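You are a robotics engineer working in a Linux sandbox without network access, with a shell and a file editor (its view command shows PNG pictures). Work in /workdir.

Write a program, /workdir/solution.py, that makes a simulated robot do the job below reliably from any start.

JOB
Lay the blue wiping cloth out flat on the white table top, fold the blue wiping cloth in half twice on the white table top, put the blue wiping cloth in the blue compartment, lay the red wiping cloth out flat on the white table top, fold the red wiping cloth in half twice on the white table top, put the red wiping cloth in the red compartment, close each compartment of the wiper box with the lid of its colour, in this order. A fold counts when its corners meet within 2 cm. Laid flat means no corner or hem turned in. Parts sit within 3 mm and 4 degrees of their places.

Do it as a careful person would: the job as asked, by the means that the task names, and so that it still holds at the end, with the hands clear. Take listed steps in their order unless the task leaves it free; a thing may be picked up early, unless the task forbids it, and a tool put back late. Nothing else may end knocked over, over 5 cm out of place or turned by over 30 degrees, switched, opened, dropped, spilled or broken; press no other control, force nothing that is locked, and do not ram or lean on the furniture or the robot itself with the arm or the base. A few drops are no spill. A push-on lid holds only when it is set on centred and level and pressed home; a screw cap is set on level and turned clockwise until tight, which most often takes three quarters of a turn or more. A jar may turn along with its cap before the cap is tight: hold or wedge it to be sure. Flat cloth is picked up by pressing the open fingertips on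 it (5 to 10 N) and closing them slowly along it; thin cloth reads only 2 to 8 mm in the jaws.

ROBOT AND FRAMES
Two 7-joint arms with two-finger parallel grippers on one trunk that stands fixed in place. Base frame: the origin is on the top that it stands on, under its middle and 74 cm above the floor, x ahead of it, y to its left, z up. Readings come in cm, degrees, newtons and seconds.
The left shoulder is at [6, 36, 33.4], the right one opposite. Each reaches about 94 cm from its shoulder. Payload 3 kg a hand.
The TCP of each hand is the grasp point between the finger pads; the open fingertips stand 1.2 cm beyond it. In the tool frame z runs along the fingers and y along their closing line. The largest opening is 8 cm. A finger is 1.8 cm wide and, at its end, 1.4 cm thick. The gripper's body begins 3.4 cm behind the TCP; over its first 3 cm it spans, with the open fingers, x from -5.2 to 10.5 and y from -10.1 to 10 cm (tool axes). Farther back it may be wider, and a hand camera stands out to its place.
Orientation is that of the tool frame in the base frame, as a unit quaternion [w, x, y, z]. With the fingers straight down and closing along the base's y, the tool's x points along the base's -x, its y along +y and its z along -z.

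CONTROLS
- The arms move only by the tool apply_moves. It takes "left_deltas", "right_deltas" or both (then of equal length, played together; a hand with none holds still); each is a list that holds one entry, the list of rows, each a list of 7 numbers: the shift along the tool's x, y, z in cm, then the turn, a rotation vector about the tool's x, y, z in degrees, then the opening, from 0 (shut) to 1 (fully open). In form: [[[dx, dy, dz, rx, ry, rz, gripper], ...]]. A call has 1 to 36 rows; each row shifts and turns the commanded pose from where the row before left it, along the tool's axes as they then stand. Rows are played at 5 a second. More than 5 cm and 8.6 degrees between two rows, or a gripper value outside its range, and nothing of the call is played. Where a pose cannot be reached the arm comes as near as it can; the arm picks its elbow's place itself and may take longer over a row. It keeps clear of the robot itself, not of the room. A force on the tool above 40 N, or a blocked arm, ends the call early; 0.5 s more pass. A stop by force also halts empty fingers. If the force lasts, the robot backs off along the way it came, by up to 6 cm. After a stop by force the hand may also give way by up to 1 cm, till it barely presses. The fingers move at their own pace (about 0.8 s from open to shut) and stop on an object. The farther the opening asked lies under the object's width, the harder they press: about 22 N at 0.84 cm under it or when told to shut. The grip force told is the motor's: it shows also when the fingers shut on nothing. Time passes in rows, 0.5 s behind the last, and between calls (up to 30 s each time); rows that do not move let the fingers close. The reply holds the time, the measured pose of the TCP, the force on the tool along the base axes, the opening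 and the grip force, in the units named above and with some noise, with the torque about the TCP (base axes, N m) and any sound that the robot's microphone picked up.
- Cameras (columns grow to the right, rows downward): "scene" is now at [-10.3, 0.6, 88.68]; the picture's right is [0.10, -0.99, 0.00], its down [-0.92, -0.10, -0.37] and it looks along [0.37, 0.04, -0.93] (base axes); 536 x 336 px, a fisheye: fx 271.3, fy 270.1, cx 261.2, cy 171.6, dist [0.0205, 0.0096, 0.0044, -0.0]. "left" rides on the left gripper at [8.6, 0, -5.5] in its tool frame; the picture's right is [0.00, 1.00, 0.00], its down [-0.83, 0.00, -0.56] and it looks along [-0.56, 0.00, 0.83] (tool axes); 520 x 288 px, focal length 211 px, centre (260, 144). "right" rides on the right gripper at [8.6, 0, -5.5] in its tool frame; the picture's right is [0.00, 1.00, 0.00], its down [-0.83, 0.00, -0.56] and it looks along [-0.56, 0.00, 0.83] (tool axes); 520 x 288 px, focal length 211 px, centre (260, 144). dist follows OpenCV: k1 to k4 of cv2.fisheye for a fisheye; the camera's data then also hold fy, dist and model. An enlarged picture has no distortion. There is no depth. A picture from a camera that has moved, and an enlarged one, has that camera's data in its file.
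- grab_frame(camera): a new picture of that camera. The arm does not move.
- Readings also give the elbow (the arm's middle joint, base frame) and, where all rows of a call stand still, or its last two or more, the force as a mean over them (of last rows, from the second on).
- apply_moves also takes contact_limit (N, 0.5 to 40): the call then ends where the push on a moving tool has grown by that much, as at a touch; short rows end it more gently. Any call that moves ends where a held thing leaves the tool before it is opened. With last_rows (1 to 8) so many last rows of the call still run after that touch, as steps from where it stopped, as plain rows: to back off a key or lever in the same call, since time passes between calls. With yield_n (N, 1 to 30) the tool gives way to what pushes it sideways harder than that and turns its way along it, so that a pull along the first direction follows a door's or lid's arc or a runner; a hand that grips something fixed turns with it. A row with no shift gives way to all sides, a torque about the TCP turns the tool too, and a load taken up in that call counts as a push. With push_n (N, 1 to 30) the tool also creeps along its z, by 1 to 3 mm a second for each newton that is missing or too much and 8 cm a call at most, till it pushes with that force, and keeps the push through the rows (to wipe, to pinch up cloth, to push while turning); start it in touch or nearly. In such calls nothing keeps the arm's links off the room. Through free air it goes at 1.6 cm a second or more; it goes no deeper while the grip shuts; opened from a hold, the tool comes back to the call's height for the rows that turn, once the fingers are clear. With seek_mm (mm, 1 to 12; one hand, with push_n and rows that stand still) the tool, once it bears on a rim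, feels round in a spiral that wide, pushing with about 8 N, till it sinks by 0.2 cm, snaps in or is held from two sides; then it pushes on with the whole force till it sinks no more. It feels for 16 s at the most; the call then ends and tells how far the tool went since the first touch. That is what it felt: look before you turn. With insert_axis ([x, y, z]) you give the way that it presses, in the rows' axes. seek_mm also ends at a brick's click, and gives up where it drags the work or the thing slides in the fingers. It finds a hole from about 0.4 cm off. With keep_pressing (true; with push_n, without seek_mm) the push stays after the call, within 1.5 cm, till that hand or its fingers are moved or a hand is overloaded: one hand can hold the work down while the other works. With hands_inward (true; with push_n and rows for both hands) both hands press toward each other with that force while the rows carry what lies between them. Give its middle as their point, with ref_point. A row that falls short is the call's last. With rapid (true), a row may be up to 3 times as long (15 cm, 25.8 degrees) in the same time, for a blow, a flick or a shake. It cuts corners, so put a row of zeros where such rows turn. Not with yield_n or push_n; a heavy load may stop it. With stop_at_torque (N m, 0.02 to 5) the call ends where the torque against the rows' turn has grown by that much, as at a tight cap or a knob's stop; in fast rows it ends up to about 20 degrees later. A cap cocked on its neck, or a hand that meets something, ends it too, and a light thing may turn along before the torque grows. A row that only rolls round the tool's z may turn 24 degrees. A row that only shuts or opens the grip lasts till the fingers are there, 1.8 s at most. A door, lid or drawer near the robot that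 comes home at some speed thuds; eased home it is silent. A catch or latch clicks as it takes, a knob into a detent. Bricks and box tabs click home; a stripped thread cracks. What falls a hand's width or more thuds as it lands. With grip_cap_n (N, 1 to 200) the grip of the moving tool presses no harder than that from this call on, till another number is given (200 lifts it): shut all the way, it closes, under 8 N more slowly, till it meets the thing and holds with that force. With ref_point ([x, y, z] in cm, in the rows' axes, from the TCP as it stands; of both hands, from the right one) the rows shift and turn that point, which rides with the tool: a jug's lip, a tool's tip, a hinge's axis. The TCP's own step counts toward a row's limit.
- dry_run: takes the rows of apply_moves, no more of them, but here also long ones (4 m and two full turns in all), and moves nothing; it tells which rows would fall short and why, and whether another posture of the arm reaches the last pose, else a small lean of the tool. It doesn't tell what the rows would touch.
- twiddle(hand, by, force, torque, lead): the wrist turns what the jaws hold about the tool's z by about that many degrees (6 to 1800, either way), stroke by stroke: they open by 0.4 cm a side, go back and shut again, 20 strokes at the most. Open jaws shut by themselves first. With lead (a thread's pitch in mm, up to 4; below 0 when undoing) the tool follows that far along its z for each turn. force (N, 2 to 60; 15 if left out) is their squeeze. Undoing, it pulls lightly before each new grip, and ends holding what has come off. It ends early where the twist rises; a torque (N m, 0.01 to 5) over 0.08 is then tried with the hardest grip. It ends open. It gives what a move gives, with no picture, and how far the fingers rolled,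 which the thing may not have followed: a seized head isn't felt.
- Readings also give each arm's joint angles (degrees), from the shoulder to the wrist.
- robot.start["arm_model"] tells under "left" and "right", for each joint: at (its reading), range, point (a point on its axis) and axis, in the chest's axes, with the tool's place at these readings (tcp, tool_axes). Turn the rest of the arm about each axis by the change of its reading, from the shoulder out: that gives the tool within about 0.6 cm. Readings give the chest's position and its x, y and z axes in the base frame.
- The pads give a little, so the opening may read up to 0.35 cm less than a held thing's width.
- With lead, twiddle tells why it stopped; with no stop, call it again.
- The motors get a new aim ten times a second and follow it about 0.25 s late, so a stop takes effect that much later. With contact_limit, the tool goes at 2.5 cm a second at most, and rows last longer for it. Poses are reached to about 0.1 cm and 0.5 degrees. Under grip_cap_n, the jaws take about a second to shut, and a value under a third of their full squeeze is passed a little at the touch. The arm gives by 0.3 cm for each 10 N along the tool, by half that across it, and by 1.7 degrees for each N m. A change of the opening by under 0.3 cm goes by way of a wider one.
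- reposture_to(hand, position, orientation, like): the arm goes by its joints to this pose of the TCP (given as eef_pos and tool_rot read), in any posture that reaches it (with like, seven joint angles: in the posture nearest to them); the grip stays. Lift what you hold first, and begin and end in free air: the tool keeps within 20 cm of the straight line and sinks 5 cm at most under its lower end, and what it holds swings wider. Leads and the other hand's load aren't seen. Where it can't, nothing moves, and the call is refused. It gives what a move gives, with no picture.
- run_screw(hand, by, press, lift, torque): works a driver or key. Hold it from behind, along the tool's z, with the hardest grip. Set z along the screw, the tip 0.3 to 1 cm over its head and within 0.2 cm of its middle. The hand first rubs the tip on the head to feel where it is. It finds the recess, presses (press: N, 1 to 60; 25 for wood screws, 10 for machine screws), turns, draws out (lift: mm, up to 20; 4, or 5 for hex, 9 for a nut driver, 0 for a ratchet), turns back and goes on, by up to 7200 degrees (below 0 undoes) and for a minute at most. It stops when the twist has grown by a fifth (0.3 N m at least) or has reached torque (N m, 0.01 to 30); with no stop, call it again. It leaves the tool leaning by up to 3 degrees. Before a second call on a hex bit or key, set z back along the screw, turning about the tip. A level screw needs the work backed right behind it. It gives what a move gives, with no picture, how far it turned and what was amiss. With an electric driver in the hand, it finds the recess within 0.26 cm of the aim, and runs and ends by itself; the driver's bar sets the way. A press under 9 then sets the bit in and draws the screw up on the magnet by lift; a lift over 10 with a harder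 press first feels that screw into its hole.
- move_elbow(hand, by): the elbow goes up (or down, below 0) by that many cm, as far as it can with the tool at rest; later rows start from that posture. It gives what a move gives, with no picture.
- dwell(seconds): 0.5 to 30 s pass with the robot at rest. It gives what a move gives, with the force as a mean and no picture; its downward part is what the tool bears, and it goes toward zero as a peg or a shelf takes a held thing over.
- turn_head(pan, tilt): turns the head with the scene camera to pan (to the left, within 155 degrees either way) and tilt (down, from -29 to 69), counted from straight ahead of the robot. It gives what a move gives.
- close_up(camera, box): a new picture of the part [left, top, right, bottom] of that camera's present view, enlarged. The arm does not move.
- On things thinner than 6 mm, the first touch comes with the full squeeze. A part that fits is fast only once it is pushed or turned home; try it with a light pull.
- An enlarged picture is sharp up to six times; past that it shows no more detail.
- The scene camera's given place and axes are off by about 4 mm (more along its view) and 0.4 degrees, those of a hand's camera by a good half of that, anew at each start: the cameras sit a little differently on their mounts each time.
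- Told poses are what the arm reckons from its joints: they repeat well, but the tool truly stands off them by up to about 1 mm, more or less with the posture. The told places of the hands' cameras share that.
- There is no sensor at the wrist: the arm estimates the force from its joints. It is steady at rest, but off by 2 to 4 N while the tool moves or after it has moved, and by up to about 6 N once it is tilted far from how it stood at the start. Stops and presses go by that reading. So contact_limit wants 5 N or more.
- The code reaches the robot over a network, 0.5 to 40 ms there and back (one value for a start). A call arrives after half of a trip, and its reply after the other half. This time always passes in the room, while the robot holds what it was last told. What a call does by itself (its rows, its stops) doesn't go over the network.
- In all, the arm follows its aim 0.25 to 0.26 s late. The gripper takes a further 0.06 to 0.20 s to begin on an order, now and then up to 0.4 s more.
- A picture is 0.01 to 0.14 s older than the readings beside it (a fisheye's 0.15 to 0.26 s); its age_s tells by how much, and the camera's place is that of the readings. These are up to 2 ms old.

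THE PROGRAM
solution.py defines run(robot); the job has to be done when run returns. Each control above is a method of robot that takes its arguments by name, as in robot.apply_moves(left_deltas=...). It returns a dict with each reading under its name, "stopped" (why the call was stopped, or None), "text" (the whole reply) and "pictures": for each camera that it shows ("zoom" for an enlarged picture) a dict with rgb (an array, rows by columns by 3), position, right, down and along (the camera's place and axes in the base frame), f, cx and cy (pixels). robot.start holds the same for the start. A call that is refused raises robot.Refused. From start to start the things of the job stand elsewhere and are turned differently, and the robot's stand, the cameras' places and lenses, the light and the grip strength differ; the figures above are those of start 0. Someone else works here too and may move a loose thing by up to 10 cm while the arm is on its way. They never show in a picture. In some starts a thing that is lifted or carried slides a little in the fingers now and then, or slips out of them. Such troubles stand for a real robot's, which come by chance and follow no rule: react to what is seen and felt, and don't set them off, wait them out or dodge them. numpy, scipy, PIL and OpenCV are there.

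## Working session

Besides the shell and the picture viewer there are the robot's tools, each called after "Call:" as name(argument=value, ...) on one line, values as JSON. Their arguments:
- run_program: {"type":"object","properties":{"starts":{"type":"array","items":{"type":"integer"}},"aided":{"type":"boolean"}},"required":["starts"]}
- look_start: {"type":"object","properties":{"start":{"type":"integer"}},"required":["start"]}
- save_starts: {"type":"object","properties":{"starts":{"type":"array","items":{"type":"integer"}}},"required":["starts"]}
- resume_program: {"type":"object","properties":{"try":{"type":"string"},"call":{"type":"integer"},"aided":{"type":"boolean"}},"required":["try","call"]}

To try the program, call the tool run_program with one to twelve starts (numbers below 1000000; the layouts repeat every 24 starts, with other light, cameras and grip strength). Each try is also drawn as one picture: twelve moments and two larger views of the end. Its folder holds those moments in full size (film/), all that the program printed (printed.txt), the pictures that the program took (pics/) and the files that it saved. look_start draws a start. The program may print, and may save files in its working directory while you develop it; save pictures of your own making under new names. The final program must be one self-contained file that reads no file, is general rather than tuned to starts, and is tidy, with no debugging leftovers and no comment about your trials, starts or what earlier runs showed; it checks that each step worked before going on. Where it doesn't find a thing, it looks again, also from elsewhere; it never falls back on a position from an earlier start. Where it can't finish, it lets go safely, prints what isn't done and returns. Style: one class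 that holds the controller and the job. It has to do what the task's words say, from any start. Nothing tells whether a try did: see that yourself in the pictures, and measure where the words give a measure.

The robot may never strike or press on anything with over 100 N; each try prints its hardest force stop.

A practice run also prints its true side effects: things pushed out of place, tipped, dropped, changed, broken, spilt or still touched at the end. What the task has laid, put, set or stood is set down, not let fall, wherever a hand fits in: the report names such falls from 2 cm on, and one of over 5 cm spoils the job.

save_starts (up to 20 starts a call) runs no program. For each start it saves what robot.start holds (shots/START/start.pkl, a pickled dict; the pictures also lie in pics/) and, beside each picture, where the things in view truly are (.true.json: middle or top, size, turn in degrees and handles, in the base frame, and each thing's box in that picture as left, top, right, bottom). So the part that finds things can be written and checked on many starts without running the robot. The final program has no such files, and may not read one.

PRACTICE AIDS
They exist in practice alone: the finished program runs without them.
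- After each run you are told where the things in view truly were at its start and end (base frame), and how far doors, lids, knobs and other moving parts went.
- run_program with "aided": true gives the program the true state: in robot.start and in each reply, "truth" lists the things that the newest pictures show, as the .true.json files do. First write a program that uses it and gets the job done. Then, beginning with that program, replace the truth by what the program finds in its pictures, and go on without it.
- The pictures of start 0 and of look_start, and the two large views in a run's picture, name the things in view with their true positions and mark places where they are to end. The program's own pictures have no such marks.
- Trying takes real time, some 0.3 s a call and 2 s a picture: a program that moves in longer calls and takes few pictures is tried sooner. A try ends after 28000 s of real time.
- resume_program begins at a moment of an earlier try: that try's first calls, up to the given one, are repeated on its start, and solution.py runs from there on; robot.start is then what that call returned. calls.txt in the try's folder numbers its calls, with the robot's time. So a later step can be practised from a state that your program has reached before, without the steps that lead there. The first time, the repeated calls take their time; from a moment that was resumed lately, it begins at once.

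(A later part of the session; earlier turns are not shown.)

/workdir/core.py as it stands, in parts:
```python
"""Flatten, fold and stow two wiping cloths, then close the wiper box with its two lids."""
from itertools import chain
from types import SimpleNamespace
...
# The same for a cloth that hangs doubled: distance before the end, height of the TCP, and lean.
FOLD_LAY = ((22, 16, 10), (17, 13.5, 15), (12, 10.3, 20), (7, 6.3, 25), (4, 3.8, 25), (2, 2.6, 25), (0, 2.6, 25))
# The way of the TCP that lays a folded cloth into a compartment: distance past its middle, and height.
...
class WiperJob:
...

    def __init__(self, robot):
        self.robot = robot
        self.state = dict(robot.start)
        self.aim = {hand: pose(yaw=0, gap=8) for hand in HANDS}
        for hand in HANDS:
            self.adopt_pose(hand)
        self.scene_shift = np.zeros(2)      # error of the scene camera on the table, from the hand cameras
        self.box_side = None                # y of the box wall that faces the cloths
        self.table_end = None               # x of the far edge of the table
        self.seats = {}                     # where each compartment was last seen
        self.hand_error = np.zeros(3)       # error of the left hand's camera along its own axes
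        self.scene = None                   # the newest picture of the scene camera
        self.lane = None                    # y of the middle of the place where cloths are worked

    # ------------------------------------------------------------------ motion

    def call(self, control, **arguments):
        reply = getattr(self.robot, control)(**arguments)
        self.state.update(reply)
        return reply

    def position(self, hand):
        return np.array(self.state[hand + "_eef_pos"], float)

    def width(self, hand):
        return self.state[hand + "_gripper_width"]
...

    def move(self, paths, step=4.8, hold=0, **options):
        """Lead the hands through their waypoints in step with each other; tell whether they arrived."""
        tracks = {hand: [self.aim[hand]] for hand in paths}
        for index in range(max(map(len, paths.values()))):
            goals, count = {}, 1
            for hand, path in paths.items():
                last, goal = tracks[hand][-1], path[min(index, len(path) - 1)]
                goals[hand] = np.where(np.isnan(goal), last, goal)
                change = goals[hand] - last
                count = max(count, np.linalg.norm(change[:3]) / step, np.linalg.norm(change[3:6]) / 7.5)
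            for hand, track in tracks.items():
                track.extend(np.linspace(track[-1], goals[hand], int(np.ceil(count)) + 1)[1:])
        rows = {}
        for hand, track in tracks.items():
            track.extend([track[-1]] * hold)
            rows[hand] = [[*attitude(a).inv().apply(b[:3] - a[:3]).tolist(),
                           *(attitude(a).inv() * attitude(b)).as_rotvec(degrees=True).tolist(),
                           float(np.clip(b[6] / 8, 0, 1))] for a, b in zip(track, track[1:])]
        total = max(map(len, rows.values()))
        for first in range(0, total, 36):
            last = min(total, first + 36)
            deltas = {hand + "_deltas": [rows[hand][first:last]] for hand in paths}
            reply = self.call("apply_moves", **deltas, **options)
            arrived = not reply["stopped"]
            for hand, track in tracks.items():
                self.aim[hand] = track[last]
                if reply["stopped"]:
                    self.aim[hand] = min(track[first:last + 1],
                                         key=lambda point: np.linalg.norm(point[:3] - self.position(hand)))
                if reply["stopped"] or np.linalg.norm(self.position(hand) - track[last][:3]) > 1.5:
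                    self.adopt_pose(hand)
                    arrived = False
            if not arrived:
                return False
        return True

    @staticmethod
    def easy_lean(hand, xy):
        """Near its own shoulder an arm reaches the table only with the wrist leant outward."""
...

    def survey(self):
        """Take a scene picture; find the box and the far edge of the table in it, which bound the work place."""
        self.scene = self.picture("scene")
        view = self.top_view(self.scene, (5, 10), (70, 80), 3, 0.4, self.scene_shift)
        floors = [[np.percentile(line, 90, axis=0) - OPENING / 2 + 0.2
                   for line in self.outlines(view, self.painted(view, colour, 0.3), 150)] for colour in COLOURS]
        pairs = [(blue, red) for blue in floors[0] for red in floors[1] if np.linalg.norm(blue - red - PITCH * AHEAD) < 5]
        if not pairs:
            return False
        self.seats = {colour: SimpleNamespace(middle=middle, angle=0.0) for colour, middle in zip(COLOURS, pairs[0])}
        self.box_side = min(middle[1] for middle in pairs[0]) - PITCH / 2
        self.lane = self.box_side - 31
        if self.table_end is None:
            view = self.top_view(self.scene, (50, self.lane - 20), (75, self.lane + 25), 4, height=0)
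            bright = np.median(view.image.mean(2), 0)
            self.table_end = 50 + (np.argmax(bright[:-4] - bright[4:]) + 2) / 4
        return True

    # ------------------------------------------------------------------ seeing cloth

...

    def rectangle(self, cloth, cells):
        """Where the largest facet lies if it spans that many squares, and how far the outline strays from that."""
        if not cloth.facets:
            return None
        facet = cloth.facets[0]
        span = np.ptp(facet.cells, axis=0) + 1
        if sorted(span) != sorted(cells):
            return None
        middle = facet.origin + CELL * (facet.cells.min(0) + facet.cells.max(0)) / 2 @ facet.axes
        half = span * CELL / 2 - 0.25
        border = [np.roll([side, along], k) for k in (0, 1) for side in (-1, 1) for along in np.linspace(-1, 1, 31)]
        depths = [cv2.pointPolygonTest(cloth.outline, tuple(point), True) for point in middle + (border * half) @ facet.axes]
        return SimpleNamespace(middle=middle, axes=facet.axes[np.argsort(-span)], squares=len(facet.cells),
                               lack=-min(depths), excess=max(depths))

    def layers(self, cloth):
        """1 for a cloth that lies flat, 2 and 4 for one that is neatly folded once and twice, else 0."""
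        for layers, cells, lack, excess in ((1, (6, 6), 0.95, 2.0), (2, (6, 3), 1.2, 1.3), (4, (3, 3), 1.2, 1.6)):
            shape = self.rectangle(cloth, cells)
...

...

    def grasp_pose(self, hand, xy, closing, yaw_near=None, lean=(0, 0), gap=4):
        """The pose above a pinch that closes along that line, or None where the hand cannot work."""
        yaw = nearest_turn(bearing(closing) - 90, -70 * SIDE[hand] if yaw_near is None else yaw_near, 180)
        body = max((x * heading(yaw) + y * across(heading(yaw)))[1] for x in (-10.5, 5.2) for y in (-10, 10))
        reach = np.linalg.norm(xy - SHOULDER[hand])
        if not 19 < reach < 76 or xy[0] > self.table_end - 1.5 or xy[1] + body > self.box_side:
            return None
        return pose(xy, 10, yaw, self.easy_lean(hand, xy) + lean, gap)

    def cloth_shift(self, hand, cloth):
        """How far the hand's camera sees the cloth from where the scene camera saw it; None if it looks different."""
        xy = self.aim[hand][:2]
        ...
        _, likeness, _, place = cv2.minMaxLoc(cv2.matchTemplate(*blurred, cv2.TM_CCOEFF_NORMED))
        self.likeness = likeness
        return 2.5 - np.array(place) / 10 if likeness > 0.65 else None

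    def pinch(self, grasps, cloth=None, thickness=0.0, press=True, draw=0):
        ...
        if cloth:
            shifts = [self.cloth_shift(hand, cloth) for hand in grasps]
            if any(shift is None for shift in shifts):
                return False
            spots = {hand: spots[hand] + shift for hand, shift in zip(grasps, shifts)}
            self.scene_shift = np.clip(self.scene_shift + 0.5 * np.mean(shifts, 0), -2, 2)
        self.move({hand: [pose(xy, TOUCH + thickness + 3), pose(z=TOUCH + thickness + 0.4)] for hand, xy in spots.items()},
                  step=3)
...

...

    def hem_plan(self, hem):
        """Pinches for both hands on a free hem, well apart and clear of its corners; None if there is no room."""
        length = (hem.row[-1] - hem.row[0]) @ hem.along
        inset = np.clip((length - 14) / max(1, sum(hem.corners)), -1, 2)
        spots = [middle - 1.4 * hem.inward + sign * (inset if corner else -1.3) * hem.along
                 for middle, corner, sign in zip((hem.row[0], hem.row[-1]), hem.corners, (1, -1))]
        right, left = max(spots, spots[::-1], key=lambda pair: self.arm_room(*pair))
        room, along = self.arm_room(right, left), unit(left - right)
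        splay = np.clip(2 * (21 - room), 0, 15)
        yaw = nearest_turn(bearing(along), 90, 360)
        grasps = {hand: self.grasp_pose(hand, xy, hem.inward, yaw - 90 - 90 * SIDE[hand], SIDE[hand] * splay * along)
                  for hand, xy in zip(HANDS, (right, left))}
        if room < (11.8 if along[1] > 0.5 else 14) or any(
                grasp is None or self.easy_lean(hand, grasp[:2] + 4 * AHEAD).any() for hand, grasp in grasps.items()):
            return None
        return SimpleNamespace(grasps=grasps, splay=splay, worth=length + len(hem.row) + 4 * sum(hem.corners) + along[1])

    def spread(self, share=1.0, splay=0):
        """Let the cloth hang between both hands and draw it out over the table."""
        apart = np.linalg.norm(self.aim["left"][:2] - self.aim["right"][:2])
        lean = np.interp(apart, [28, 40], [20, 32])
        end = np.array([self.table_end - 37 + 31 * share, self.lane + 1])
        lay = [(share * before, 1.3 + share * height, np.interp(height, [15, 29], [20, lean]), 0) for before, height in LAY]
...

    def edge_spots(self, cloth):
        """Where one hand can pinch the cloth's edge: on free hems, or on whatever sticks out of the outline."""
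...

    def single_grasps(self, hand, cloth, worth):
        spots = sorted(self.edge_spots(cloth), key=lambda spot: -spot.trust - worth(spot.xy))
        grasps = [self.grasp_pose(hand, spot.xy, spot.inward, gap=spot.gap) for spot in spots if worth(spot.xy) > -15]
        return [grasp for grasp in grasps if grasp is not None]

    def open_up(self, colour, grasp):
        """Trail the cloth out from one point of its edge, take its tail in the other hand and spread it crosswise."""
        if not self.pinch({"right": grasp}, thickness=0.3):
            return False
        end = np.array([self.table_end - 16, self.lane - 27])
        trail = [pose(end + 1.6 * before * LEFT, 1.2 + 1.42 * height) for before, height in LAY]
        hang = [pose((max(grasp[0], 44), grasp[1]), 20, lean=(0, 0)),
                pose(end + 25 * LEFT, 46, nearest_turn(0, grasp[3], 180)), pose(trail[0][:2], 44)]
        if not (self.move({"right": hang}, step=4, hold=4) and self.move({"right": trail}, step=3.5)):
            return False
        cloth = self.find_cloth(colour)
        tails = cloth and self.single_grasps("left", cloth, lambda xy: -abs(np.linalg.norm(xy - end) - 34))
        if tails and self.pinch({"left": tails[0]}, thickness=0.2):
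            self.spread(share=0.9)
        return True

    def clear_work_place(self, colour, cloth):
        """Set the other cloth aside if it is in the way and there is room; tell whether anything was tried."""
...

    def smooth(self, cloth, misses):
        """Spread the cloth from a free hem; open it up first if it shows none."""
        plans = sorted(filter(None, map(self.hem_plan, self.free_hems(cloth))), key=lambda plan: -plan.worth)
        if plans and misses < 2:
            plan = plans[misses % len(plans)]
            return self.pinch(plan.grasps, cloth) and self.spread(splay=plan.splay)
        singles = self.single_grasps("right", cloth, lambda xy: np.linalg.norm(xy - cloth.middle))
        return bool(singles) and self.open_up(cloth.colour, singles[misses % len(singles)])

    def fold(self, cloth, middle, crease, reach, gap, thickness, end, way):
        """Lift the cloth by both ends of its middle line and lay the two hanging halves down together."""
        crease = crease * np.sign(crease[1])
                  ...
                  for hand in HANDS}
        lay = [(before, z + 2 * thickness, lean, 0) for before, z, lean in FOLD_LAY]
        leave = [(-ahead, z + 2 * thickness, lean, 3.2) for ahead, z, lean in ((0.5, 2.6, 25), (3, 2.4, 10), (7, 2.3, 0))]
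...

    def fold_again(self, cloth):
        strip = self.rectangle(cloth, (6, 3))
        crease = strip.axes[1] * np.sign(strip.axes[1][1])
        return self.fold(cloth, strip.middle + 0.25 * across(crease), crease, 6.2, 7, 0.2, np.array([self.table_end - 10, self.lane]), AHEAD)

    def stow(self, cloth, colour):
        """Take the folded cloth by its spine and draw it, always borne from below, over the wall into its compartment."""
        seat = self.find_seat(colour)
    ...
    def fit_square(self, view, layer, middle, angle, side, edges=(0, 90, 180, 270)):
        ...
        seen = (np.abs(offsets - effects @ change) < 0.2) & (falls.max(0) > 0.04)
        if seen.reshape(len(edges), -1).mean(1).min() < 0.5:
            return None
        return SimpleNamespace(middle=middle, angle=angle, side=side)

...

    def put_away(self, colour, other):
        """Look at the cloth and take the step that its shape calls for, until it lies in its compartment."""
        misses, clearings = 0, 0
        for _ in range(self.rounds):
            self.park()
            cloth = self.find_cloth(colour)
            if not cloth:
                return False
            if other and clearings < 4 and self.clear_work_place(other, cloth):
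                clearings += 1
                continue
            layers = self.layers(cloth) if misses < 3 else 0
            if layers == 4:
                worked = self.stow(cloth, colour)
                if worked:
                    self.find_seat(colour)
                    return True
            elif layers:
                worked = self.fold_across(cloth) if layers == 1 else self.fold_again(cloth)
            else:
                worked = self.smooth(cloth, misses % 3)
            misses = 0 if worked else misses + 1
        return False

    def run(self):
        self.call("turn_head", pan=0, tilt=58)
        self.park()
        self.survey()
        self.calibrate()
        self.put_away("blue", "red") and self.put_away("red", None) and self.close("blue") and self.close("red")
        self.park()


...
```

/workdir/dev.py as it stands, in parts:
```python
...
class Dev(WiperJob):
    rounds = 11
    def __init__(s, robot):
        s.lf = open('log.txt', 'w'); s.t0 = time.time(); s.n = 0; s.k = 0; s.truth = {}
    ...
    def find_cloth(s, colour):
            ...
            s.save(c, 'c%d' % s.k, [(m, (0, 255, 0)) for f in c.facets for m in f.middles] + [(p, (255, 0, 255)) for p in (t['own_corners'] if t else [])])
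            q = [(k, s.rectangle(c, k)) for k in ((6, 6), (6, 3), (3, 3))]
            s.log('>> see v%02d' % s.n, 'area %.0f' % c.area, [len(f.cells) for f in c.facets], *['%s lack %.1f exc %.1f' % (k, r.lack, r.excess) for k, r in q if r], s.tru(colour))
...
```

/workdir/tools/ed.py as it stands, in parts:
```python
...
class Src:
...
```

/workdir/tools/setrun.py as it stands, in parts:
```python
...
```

```bash
cd /workdir && python3 - <<'E'
import sys; sys.path.insert(0,'tools')
from ed import *
s=Src()
s.method('__init__','''
    def __init__(self, robot):
        self.robot = robot
        self.state = dict(robot.start)
        self.aim = {hand: pose(yaw=0, gap=8) for hand in HANDS}
        for hand in HANDS:
            self.adopt_pose(hand)
        self.scene = None                   # the newest picture of the scene camera
        self.scene_shift = np.zeros(2)      # error of the scene camera on the table, from the hand cameras
        self.hand_error = np.zeros(3)       # error of the left hand's camera along its own axes
        self.seats = {}                     # where each compartment was last seen
        self.table_end = None               # x of the far edge of the table
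        self.spine = AHEAD                  # the way that the second fold of the cloth points
        self.chance = np.random.default_rng(0)      # varies the choice among pinches that are about as good

    @property
    def box_side(self):
        """y of the box wall that faces the cloths."""
        return min(seat.middle[1] for seat in self.seats.values()) - PITCH / 2

    @property
    def lane(self):
        """y of the middle of the place where cloths are worked."""
        return self.box_side - 31
''')
s.method('move','''
    def move(self, paths, step=4.8, hold=0, **options):
        """Lead the hands through their waypoints in step with each other; tell whether they arrived."""
        tracks = {hand: [self.aim[hand]] for hand in paths}
        for index in range(max(map(len, paths.values()))):
            goals, count = {}, 1
            for hand, path in paths.items():
                last, goal = tracks[hand][-1], path[min(index, len(path) - 1)]
                goals[hand] = np.where(np.isnan(goal), last, goal)
                change = goals[hand] - last
                count = max(count, np.linalg.norm(change[:3]) / step, np.linalg.norm(change[3:6]) / 7.5)
            for hand, track in tracks.items():
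                track.extend(np.linspace(track[-1], goals[hand], int(np.ceil(count)) + 1)[1:])
        tracks = {hand: np.array(track + track[-1:] * hold) for hand, track in tracks.items()}
        while True:
            done, stopped = self.play({hand: track[:37] for hand, track in tracks.items()}, options)
            tracks = {hand: track[done:] for hand, track in tracks.items()}
            if stopped and "left the tool" in stopped and self.holding(paths):
                return self.move(tracks, step, **options)       # only a spare pleat has slid out of the jaws
            if stopped or all(len(track) == 1 for track in tracks.values()):
                return not stopped

    def play(self, tracks, options):
        """Play one call's worth of poses; give the number of rows done, and the reason if they ended short."""
        rows = {hand + "_deltas": [[[*attitude(a).inv().apply(b[:3] - a[:3]).tolist(),
                                     *(attitude(a).inv() * attitude(b)).as_rotvec(degrees=True).tolist(),
                                     float(np.clip(b[6] / 8, 0, 1))] for a, b in zip(track, track[1:])]]
                for hand, track in tracks.items()}
        stopped = self.call("apply_moves", **rows, **options)["stopped"]
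        errors = {hand: np.linalg.norm(track[:, :3] - self.position(hand), axis=1) for hand, track in tracks.items()}
        error = np.max(list(errors.values()), 0)
        done = 1 + int(np.argmin(error[1:])) if stopped else len(error) - 1
        for hand, track in tracks.items():
            self.aim[hand] = track[done]
            if stopped or errors[hand][-1] > 1.5:
                self.adopt_pose(hand)
        return done, stopped or ("fell short" if error[-1] > 1.5 else None)
''')
s.method('survey','''
    def survey(self):
        """Take a scene picture; find the box and the far edge of the table in it, which bound the work place."""
        self.scene = self.picture("scene")
        view = self.top_view(self.scene, (5, 10), (70, 80), 3, 0.4, self.scene_shift)
        blues, reds = ([np.percentile(line, 90, axis=0) - OPENING / 2 + 0.2
                        for line in self.outlines(view, self.painted(view, colour, 0.3), 120)] for colour in COLOURS)
        pairs = [pair for pair in product(blues, reds) if np.linalg.norm(pair[0] - pair[1] - PITCH * AHEAD) < 5]
        if not pairs:
            return False
        if not self.seats or all(np.linalg.norm(self.seats[colour].middle - middle) > 2.5
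                                 for colour, middle in zip(COLOURS, pairs[0])):
            self.seats = {colour: SimpleNamespace(middle=middle, angle=0.0) for colour, middle in zip(COLOURS, pairs[0])}
        if self.table_end is None:
            view = self.top_view(self.scene, (50, self.lane - 20), (75, self.lane + 25), 4, height=0)
            bright = np.median(view.image.mean(2), 0)
            self.table_end = 50 + (np.argmax(bright[:-4] - bright[4:]) + 2) / 4
        return True
''')
s.rep("import chain","import chain, product")
s.method('rectangle','''
    def rectangle(self, cloth, cells):
        """Where the largest facet lies if it spans that many squares, and how far the outline strays from that."""
        if not cloth.facets:
            return None
        facet = cloth.facets[0]
        span = np.ptp(facet.cells, axis=0) + 1
        if sorted(span) != sorted(cells):
            return None
        middle = facet.origin + CELL * (facet.cells.min(0) + facet.cells.max(0)) / 2 @ facet.axes
        border = [np.roll([side, along], k) for k in (0, 1) for side in (-1, 1) for along in np.linspace(-1, 1, 31)]
        border = middle + (border * (span * CELL / 2 - 0.25)) @ facet.axes
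        # Hems stand up a little, so the scene camera sees them farther off than the squares.
        depths = np.array([cv2.pointPolygonTest(cloth.outline, tuple(point + 0.3 * AHEAD), True) for point in border])
        return SimpleNamespace(middle=middle, axes=facet.axes[np.argsort(-span)], squares=len(facet.cells),
                               border=border, depths=depths, lack=-depths.min(), excess=depths.max())
''')
s.rep("((1, (6, 6), 0.95, 2.0), (2, (6, 3), 1.2, 1.3), (4, (3, 3), 1.2, 1.6))","((1, (6, 6), 1.2, 2.0), (2, (6, 3), 1.3, 1.4), (4, (3, 3), 1.4, 1.7))")
s.method('grasp_pose','''
    def grasp_pose(self, hand, xy, closing, yaw_near=None, lean=(0, 0), gap=4):
        """The pose above a pinch that closes along that line, or None where the hand cannot work."""
        yaw = nearest_turn(bearing(closing) - 90, -70 * SIDE[hand] if yaw_near is None else yaw_near, 180)
        body = max((x * heading(yaw) + y * across(heading(yaw)))[1] for x in (-10.5, 5.2) for y in (-10, 10))
        easy = self.easy_lean(hand, xy)
        if (not 19 < np.linalg.norm(xy - SHOULDER[hand]) < 76 or abs(easy @ unit(closing)) > 12
                or xy[0] > self.table_end - 2 or xy[1] + body > self.box_side):
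            return None
        return pose(xy, 10, yaw, easy @ heading(yaw) * heading(yaw) + lean, gap)
''')
s.rep('''        self.likeness = likeness
        return 2.5 - np.array(place) / 10 if likeness > 0.65 else None''','''        return likeness, 2.5 - np.array(place) / 10''')
s.rep('''"""How far the hand's camera sees the cloth from where the scene camera saw it; None if it looks different."""''','''"""How well the hand's camera knows the cloth again, and how far off from where the scene camera saw it."""''')
s.rep('''            shifts = [self.cloth_shift(hand, cloth) for hand in grasps]
            if any(shift is None for shift in shifts):
                return False
            spots = {hand: spots[hand] + shift for hand, shift in zip(grasps, shifts)}
            self.scene_shift = np.clip(self.scene_shift + 0.5 * np.mean(shifts, 0), -2, 2)
''','''            sightings = [self.cloth_shift(hand, cloth) for hand in grasps]
            likeness, shift = max(sightings, key=lambda sighting: sighting[0])
            if likeness < 0.7 or min(sighting[0] for sighting in sightings) < 0.55:
                return False
            spots = {hand: xy + shift for hand, xy in spots.items()}
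            self.scene_shift = np.clip(self.scene_shift + 0.5 * shift, -2, 2)
''')
s.method('hem_plan','''
    def hem_plan(self, hem):
        """Pinches for both hands on a free hem, well apart and clear of its corners; None if there is no room."""
        length = (hem.row[-1] - hem.row[0]) @ hem.along
        corners = np.logical_or(hem.corners, length > 22.5)
        insets = np.where(corners, 2.2, -1.3)
        spots = [middle - 1.4 * hem.inward + inset * hem.along
                 for middle, inset in zip((hem.row[0], hem.row[-1]), insets * (1, -1))]
        right, left = max(spots, spots[::-1], key=lambda pair: self.arm_room(*pair))
        room, along = self.arm_room(right, left), unit(left - right)
        splay = np.clip(2 * (21 - room), 0, 15)
        yaw = nearest_turn(bearing(along), 90, 360)
        grasps = {hand: self.grasp_pose(hand, xy, hem.inward, yaw - 90 - 90 * SIDE[hand], SIDE[hand] * splay * along)
                  for hand, xy in zip(HANDS, (right, left))}
        if room < (12 if along[1] > 0.5 and right[0] + left[0] > 72 else 13.8):
            return None
        if any(grasp is None for grasp in grasps.values()):
            return None
        aside = (insets[1] - insets[0]) * (hem.along @ along) * 1.5      # lays a whole side hem where both hands reach it
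        return SimpleNamespace(grasps=grasps, splay=splay, aside=aside, flips=hem.inward @ across(along) < 0,
                               worth=length + len(hem.row) + 4 * sum(hem.corners) + 2 * along[1])
''')
s.rep("def spread(self, share=1.0, splay=0):","def spread(self, share=1.0, splay=0, aside=0):")
s.rep("31 * share, self.lane + 1])","31 * share, self.lane + 1 + aside])")
s.method('edge_spots','''
    def single_grasps(self, hand, cloth, worth):
        """Pinches for one hand behind whatever sticks out, best first. A corner that is pinched itself stays creased."""
        grasps = []
        corners = [hem.row[end] for hem in self.free_hems(cloth) for end in (0, -1) if hem.corners[end]]
        for tip in cv2.convexHull(cv2.approxPolyDP(cloth.outline, 1.0, True))[:, 0]:
            ring = tip + 5.5 * heading(np.arange(0, 360, 5)).T
            covered = ring[self.sample(cloth, cloth.mask, ring) > 0]
            if len(covered) < 6:
                continue
            inward = unit(covered.mean(0) - tip)
            grasp = self.grasp_pose(hand, tip + 5.5 * inward, across(inward), self.outward_yaw(hand, inward), gap=3.6)
            sure = any(np.linalg.norm(tip - corner) < 4.5 for corner in corners)
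            if grasp is not None and worth(tip) > 0:
                grasps.append((worth(tip) + 5 * sure - 0.3 * max(18, len(covered)) + 3 * self.chance.random(), grasp))
        return [grasp for _, grasp in sorted(grasps, key=lambda entry: -entry[0])]

    @staticmethod
    def outward_yaw(hand, inward):
        """The yaw that has the hand's camera over the tip of the cloth, as far as the wrist turns."""
        return -SIDE[hand] * np.clip(nearest_turn(-SIDE[hand] * bearing(inward), 70, 360), 20, 120)
''')
a=s.t.index("    def single_grasps(self, hand, cloth, worth):\n        spots"); b=s.t.index("    def open_up"); s.t=s.t[:a]+s.t[b:]
s.method('open_up','''
    def open_up(self, cloth):
        """Trail the cloth out from one of its tips, take its tail in the other hand and spread it crosswise."""
        grasps = self.single_grasps("right", cloth, lambda tip: np.linalg.norm(tip - cloth.middle + 3 * LEFT))
        if not grasps or not self.pinch({"right": grasps[0]}, thickness=0.3):
            return False
        end = np.array([self.table_end - 16, self.lane - 25])
        trail = [pose(end + 1.5 * before * LEFT, 1.3 + 1.3 * height) for before, height in LAY]
        hang = [pose((max(grasps[0][0], 44), grasps[0][1]), 20, lean=(0, 0)),
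                pose(end + 25 * LEFT, 43, 90), pose(trail[0][:2], 41)]
        if not (self.move({"right": hang}, step=4, hold=4) and self.move({"right": trail}, step=3.5)):
            return False
        cloth = self.find_cloth(cloth.colour)
        tails = cloth and self.single_grasps("left", cloth, lambda tip: np.linalg.norm(tip - end) - 25)
        return bool(tails) and self.pinch({"left": tails[0]}, thickness=0.2) and self.spread(share=0.9)

    def stroke(self, square):
        """Stroke outward over each place where the edge of a nearly flat cloth is turned in."""
        done = []
        for depth, point in sorted(zip(square.depths, square.border), key=lambda entry: entry[0]):
            if depth > -1.2 or any(np.linalg.norm(point - other) < 8 for other in done):
                continue
            done.append(point)
            outward = unit(point - square.middle)
            hand = min(HANDS, key=lambda hand: abs(np.linalg.norm(point - SHOULDER[hand]) - 50))
            start = self.grasp_pose(hand, point - min(16, 5 - 2 * depth) * outward, across(outward), gap=0)
            if start is not None and self.travel({hand: start}):
                self.move({hand: [pose(z=TOUCH + 1)]})
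                self.move({hand: [pose(z=TOUCH + 0.2), pose(point + outward), pose(z=3)]}, step=0.8)
            self.park()
        return bool(done)
''')
s.method('smooth','''
    def smooth(self, cloth, misses):
        """Spread the cloth from a free hem, turned over if it is nearly flat; open it up if it shows no such hem."""
        plans = list(filter(None, map(self.hem_plan, self.free_hems(cloth))))
        if not plans or misses > 2:
            return self.open_up(cloth)
        nearly_flat = bool(self.rectangle(cloth, (6, 6)))
        plan = max(plans, key=lambda plan: plan.worth + 12 * nearly_flat * plan.flips
                   + 6 * (1 + misses + nearly_flat) * self.chance.random())
        return self.pinch(plan.grasps, cloth) and self.spread(splay=plan.splay, aside=plan.aside)
''')
s.rep("FOLD_LAY = ((22, 16, 10), (17, 13.5, 15), (12, 10.3, 20), (7, 6.3, 25), (4, 3.8, 25), (2, 2.6, 25), (0, 2.6, 25))","FOLD_LAY = ((25, 16, 10), (18, 13.8, 15), (12, 10.3, 20), (7, 6.3, 25), (4, 3.8, 25), (2, 2.6, 25), (0, 2.6, 25))")
s.rep("lay = [(before, z + 2 * thickness, lean, 0) for before, z, lean in FOLD_LAY]","lay = [(before, max(z, 2.6 + 2 * thickness), lean, 0) for before, z, lean in FOLD_LAY]")
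s.method('fold_again','''
    def fold_again(self, cloth):
        strip = self.rectangle(cloth, (6, 3))
        self.spine = AHEAD
        end = np.array([self.table_end - 7, self.lane])
        return self.fold(cloth, strip.middle, strip.axes[1], 6.2, self.gap2, 0.2, end, self.spine)
''')
s.method('stow','''
    def stow(self, cloth):
        """Take the folded cloth by its spine and draw it, always borne from below, over the wall into its compartment."""
        seat = self.find_seat(cloth.colour)
        if not seat:
            return False
        pad = self.rectangle(cloth, (3, 3))
        spine = max(*pad.axes, *-pad.axes, key=lambda axis: axis @ self.spine)
        lean = np.linalg.norm(self.easy_lean("left", seat.middle))
        grasp = self.grasp_pose("left", pad.middle + 7.2 * spine, spine, bearing(spine) - 90, -lean * across(spine), 4.8)
        if grasp is None or not self.pinch({"left": grasp}, cloth, 0.4 + lean / 100, draw=-2.4 * spine):
            return False
        way = across(heading(seat.angle))
        turn = [pose(pad.middle + 5.5 * heading(yaw + 90) + 8 * share * way, 5, yaw, lean * heading(yaw))
                for share, yaw in np.linspace((0, grasp[3]), (1, seat.angle), 5)]
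        arrived = self.move({"left": turn + [pose(seat.middle + ahead * way, z) for ahead, z in STOW_LAY]}, step=1.6)
        self.spine = heading(self.aim["left"][3] + 90)
        return arrived and self.move({"left": [pose(gap=2.5), pose(), pose(z=12)]}, step=1.5)

    def lies_stowed(self, colour):
        """Whether the rim of the compartment is clear and the check of the folded cloth lies even within it."""
        guess = self.seats[colour]
        camera = self.look_down(guess.middle)
        seat = self.read_seat(camera, guess)
        if not seat or seat.seen < 0.8:
            return False
        view = self.mark_cloth(self.top_view(camera, seat.middle - 10, seat.middle + 10, 10, 1.4), colour)
        lines = [np.roll([side, along], k) for k in (0, 1) for side in (-2.5, 2.5) for along in np.linspace(-6, 6, 25)]
        plain = cv2.erode(view.plain, disc(7))
        return any(np.linalg.norm(middle - seat.middle) < 3 and self.sample(view, plain, middle + lines @ facet.axes).mean() < 0.15
                   for facet in self.facets(view) for middle in facet.middles)

    def fetch_back(self, colour):
        """Lift a cloth that has come undone out of its compartment and bring it back to the work place."""
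        seat = self.seats[colour]
        lean = np.linalg.norm(self.easy_lean("left", seat.middle))
        spot = seat.middle - 2 * self.chance.random() * LEFT
        grasp = pose(spot, 12, seat.angle - 40, 1.2 * lean * heading(seat.angle - 40), 6)
        if self.pinch({"left": grasp}, thickness=0.5 + lean / 100):
            self.move({"left": [pose(z=15), pose(spot + 8 * AHEAD, 40, lean=(20, 0)),
                                pose((self.table_end - 20, self.lane), lean=(0, 0))]}, step=2.5)
''')
s.rep("if seen.reshape(len(edges), -1).mean(1).min() < 0.5:\n            return None\n        return SimpleNamespace(middle=middle, angle=angle, side=side)",
"seen = seen.reshape(len(edges), -1).mean(1).min()\n        return SimpleNamespace(middle=middle, angle=angle, side=side, seen=seen) if seen > 0.5 else None")
s.method('put_away','''
    def put_away(self, colour, other):
        """Look at the cloth and take the step that its shape calls for, until it lies in its compartment."""
        misses, clearings, stroked = 0, 0, False
        for _ in range(self.rounds):
            self.park()
            cloth = self.find_cloth(colour)
            if not cloth:
                if misses > 3:
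                    return False
                self.fetch_back(colour)
                misses += 1
                continue
            if other and clearings < 4 and self.clear_work_place(other, cloth):
                clearings += 1
                continue
            layers = self.layers(cloth) if misses < 3 else 0
            square = self.rectangle(cloth, (6, 6))
            stroked = bool(square) and not layers and not stroked and self.stroke(square)
            if stroked:
                continue
            if layers == 4:
                worked = self.stow(cloth)
                if worked and self.lies_stowed(colour):
                    return True
            elif layers:
                worked = self.fold_across(cloth) if layers == 1 else self.fold_again(cloth)
            else:
                worked = self.smooth(cloth, misses % 4)
            misses = 0 if worked else misses + 1
        return False
''')
s.save()
d=Src('/workdir/dev.py')
d.rep("s.log('> shift', hand, r if r is None else R(r), '%.2f' % s.likeness)","s.log('> shift', hand, R(r[1]), '%.2f' % r[0])")
a=d.t.index("    def find_seat"); b=d.t.index("    def layers")
d.t=d.t[:a]+'''    def lies_stowed(s, colour):
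        r = super().lies_stowed(colour)
        s.save(s.top_view(s.state['pictures']['left'], s.seats[colour].middle - 13, s.seats[colour].middle + 13, 10, 1.2), 'box%d' % s.k); s.log('>> inbox', r, s.tru(colour))
        return r
    def stroke(s, q): s.log('>> stroke'); return super().stroke(q)
    def fetch_back(s, c): s.log('>> fetch'); return super().fetch_back(c)
    def fold_again(s, c):
        s.gap2 = (5, 6)[int(time.time() * 1000) % 2]; s.log('>> fold2 gap', s.gap2); return super().fold_again(c)
'''+d.t[b:]
d.rep("rounds = 11","rounds = 14")
d.rep("s.log('> survey' if r else '>> NO survey', s.box_side, s.table_end)","s.log('> survey' if r else '> NO survey', s.seats and s.box_side, s.table_end)")
d.save()
E
python3 tools/setrun.py <<'E'
def run(robot):
    Dev(robot).run()
E
sed -i 's/J.box_side=29.4; J.table_end=62; J.lane=-1.6/J.table_end=62; J.chance=np.random.default_rng(0); J.seats={c:SimpleNamespace(middle=np.array([x,39.]),angle=0.) for c,x in zip(COLOURS,(48.3,28.7))}/' tools/off.py
python3 - <<'E'
import sys; sys.path.insert(0,'tools')
from off import *
def last(run,k): return sorted(glob.glob(f'runs/{run}/pics/*_left.png'))[k]
import json
for run,col,y in (('029_start18','red',34),('025_start0','blue',39),('026_start4','blue',39),('026_start7','blue',39)):
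    for f in sorted(glob.glob(f'runs/{run}/pics/*_left.png')):
        c=load(f); m=np.array([J.seats[col].middle[0],y])
        if np.linalg.norm(c['position'][:2]-m)<2:
            J.look_down=lambda xy: c; J.seats['blue'],old=SimpleNamespace(middle=m,angle=0.),J.seats['blue']
            print(f,J.lies_stowed('blue')); J.seats['blue']=old
ims=[]
for run,n,h in [(f'026_start{s}',n,h) for s in (1,3,4,5,10,11) for n,h in ((1,'right'),(2,'left'),(3,'right'))]:
    c=cloth_at(run,n); im=show(c)
    gs=J.single_grasps(h,c,(lambda tip: np.linalg.norm(tip-c.middle+3*LEFT)) if h=='right' else (lambda tip: np.linalg.norm(tip-[46,-28])-25))
    for i,g in enumerate(gs[:3]):
        p=(g[:2]-c.low)*10; d=across(heading(g[3]))*18
        cv2.line(im,tuple((p-d).astype(int)),tuple((p+d).astype(int)),(0,255,0) if i==0 else (0,0,255),3); cv2.line(im,tuple(p.astype(int)),tuple((p-25*heading(g[3])).astype(int)),(0,255,255),2)
    ims.append(cv2.resize(up(im),None,fx=.5,fy=.5)[:200])
cv2.imwrite('view/a.png',np.vstack([np.hstack(ims[i:i+6]) for i in (0,6,12)]))
E
```

```text
runs/029_start18/pics/189_left.png False
runs/029_start18/pics/212_left.png True
runs/025_start0/pics/177_left.png True
runs/025_start0/pics/181_left.png True
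runs/025_start0/pics/183_left.png True
runs/025_start0/pics/186_left.png True
runs/025_start0/pics/188_left.png True
runs/025_start0/pics/203_left.png False
runs/026_start4/pics/006_left.png False
runs/026_start4/pics/009_left.png False
runs/026_start4/pics/012_left.png False
runs/026_start4/pics/152_left.png False
runs/026_start4/pics/166_left.png True
runs/026_start7/pics/005_left.png False
runs/026_start7/pics/008_left.png False
runs/026_start7/pics/011_left.png False
runs/026_start7/pics/108_left.png False
runs/026_start7/pics/123_left.png False
```

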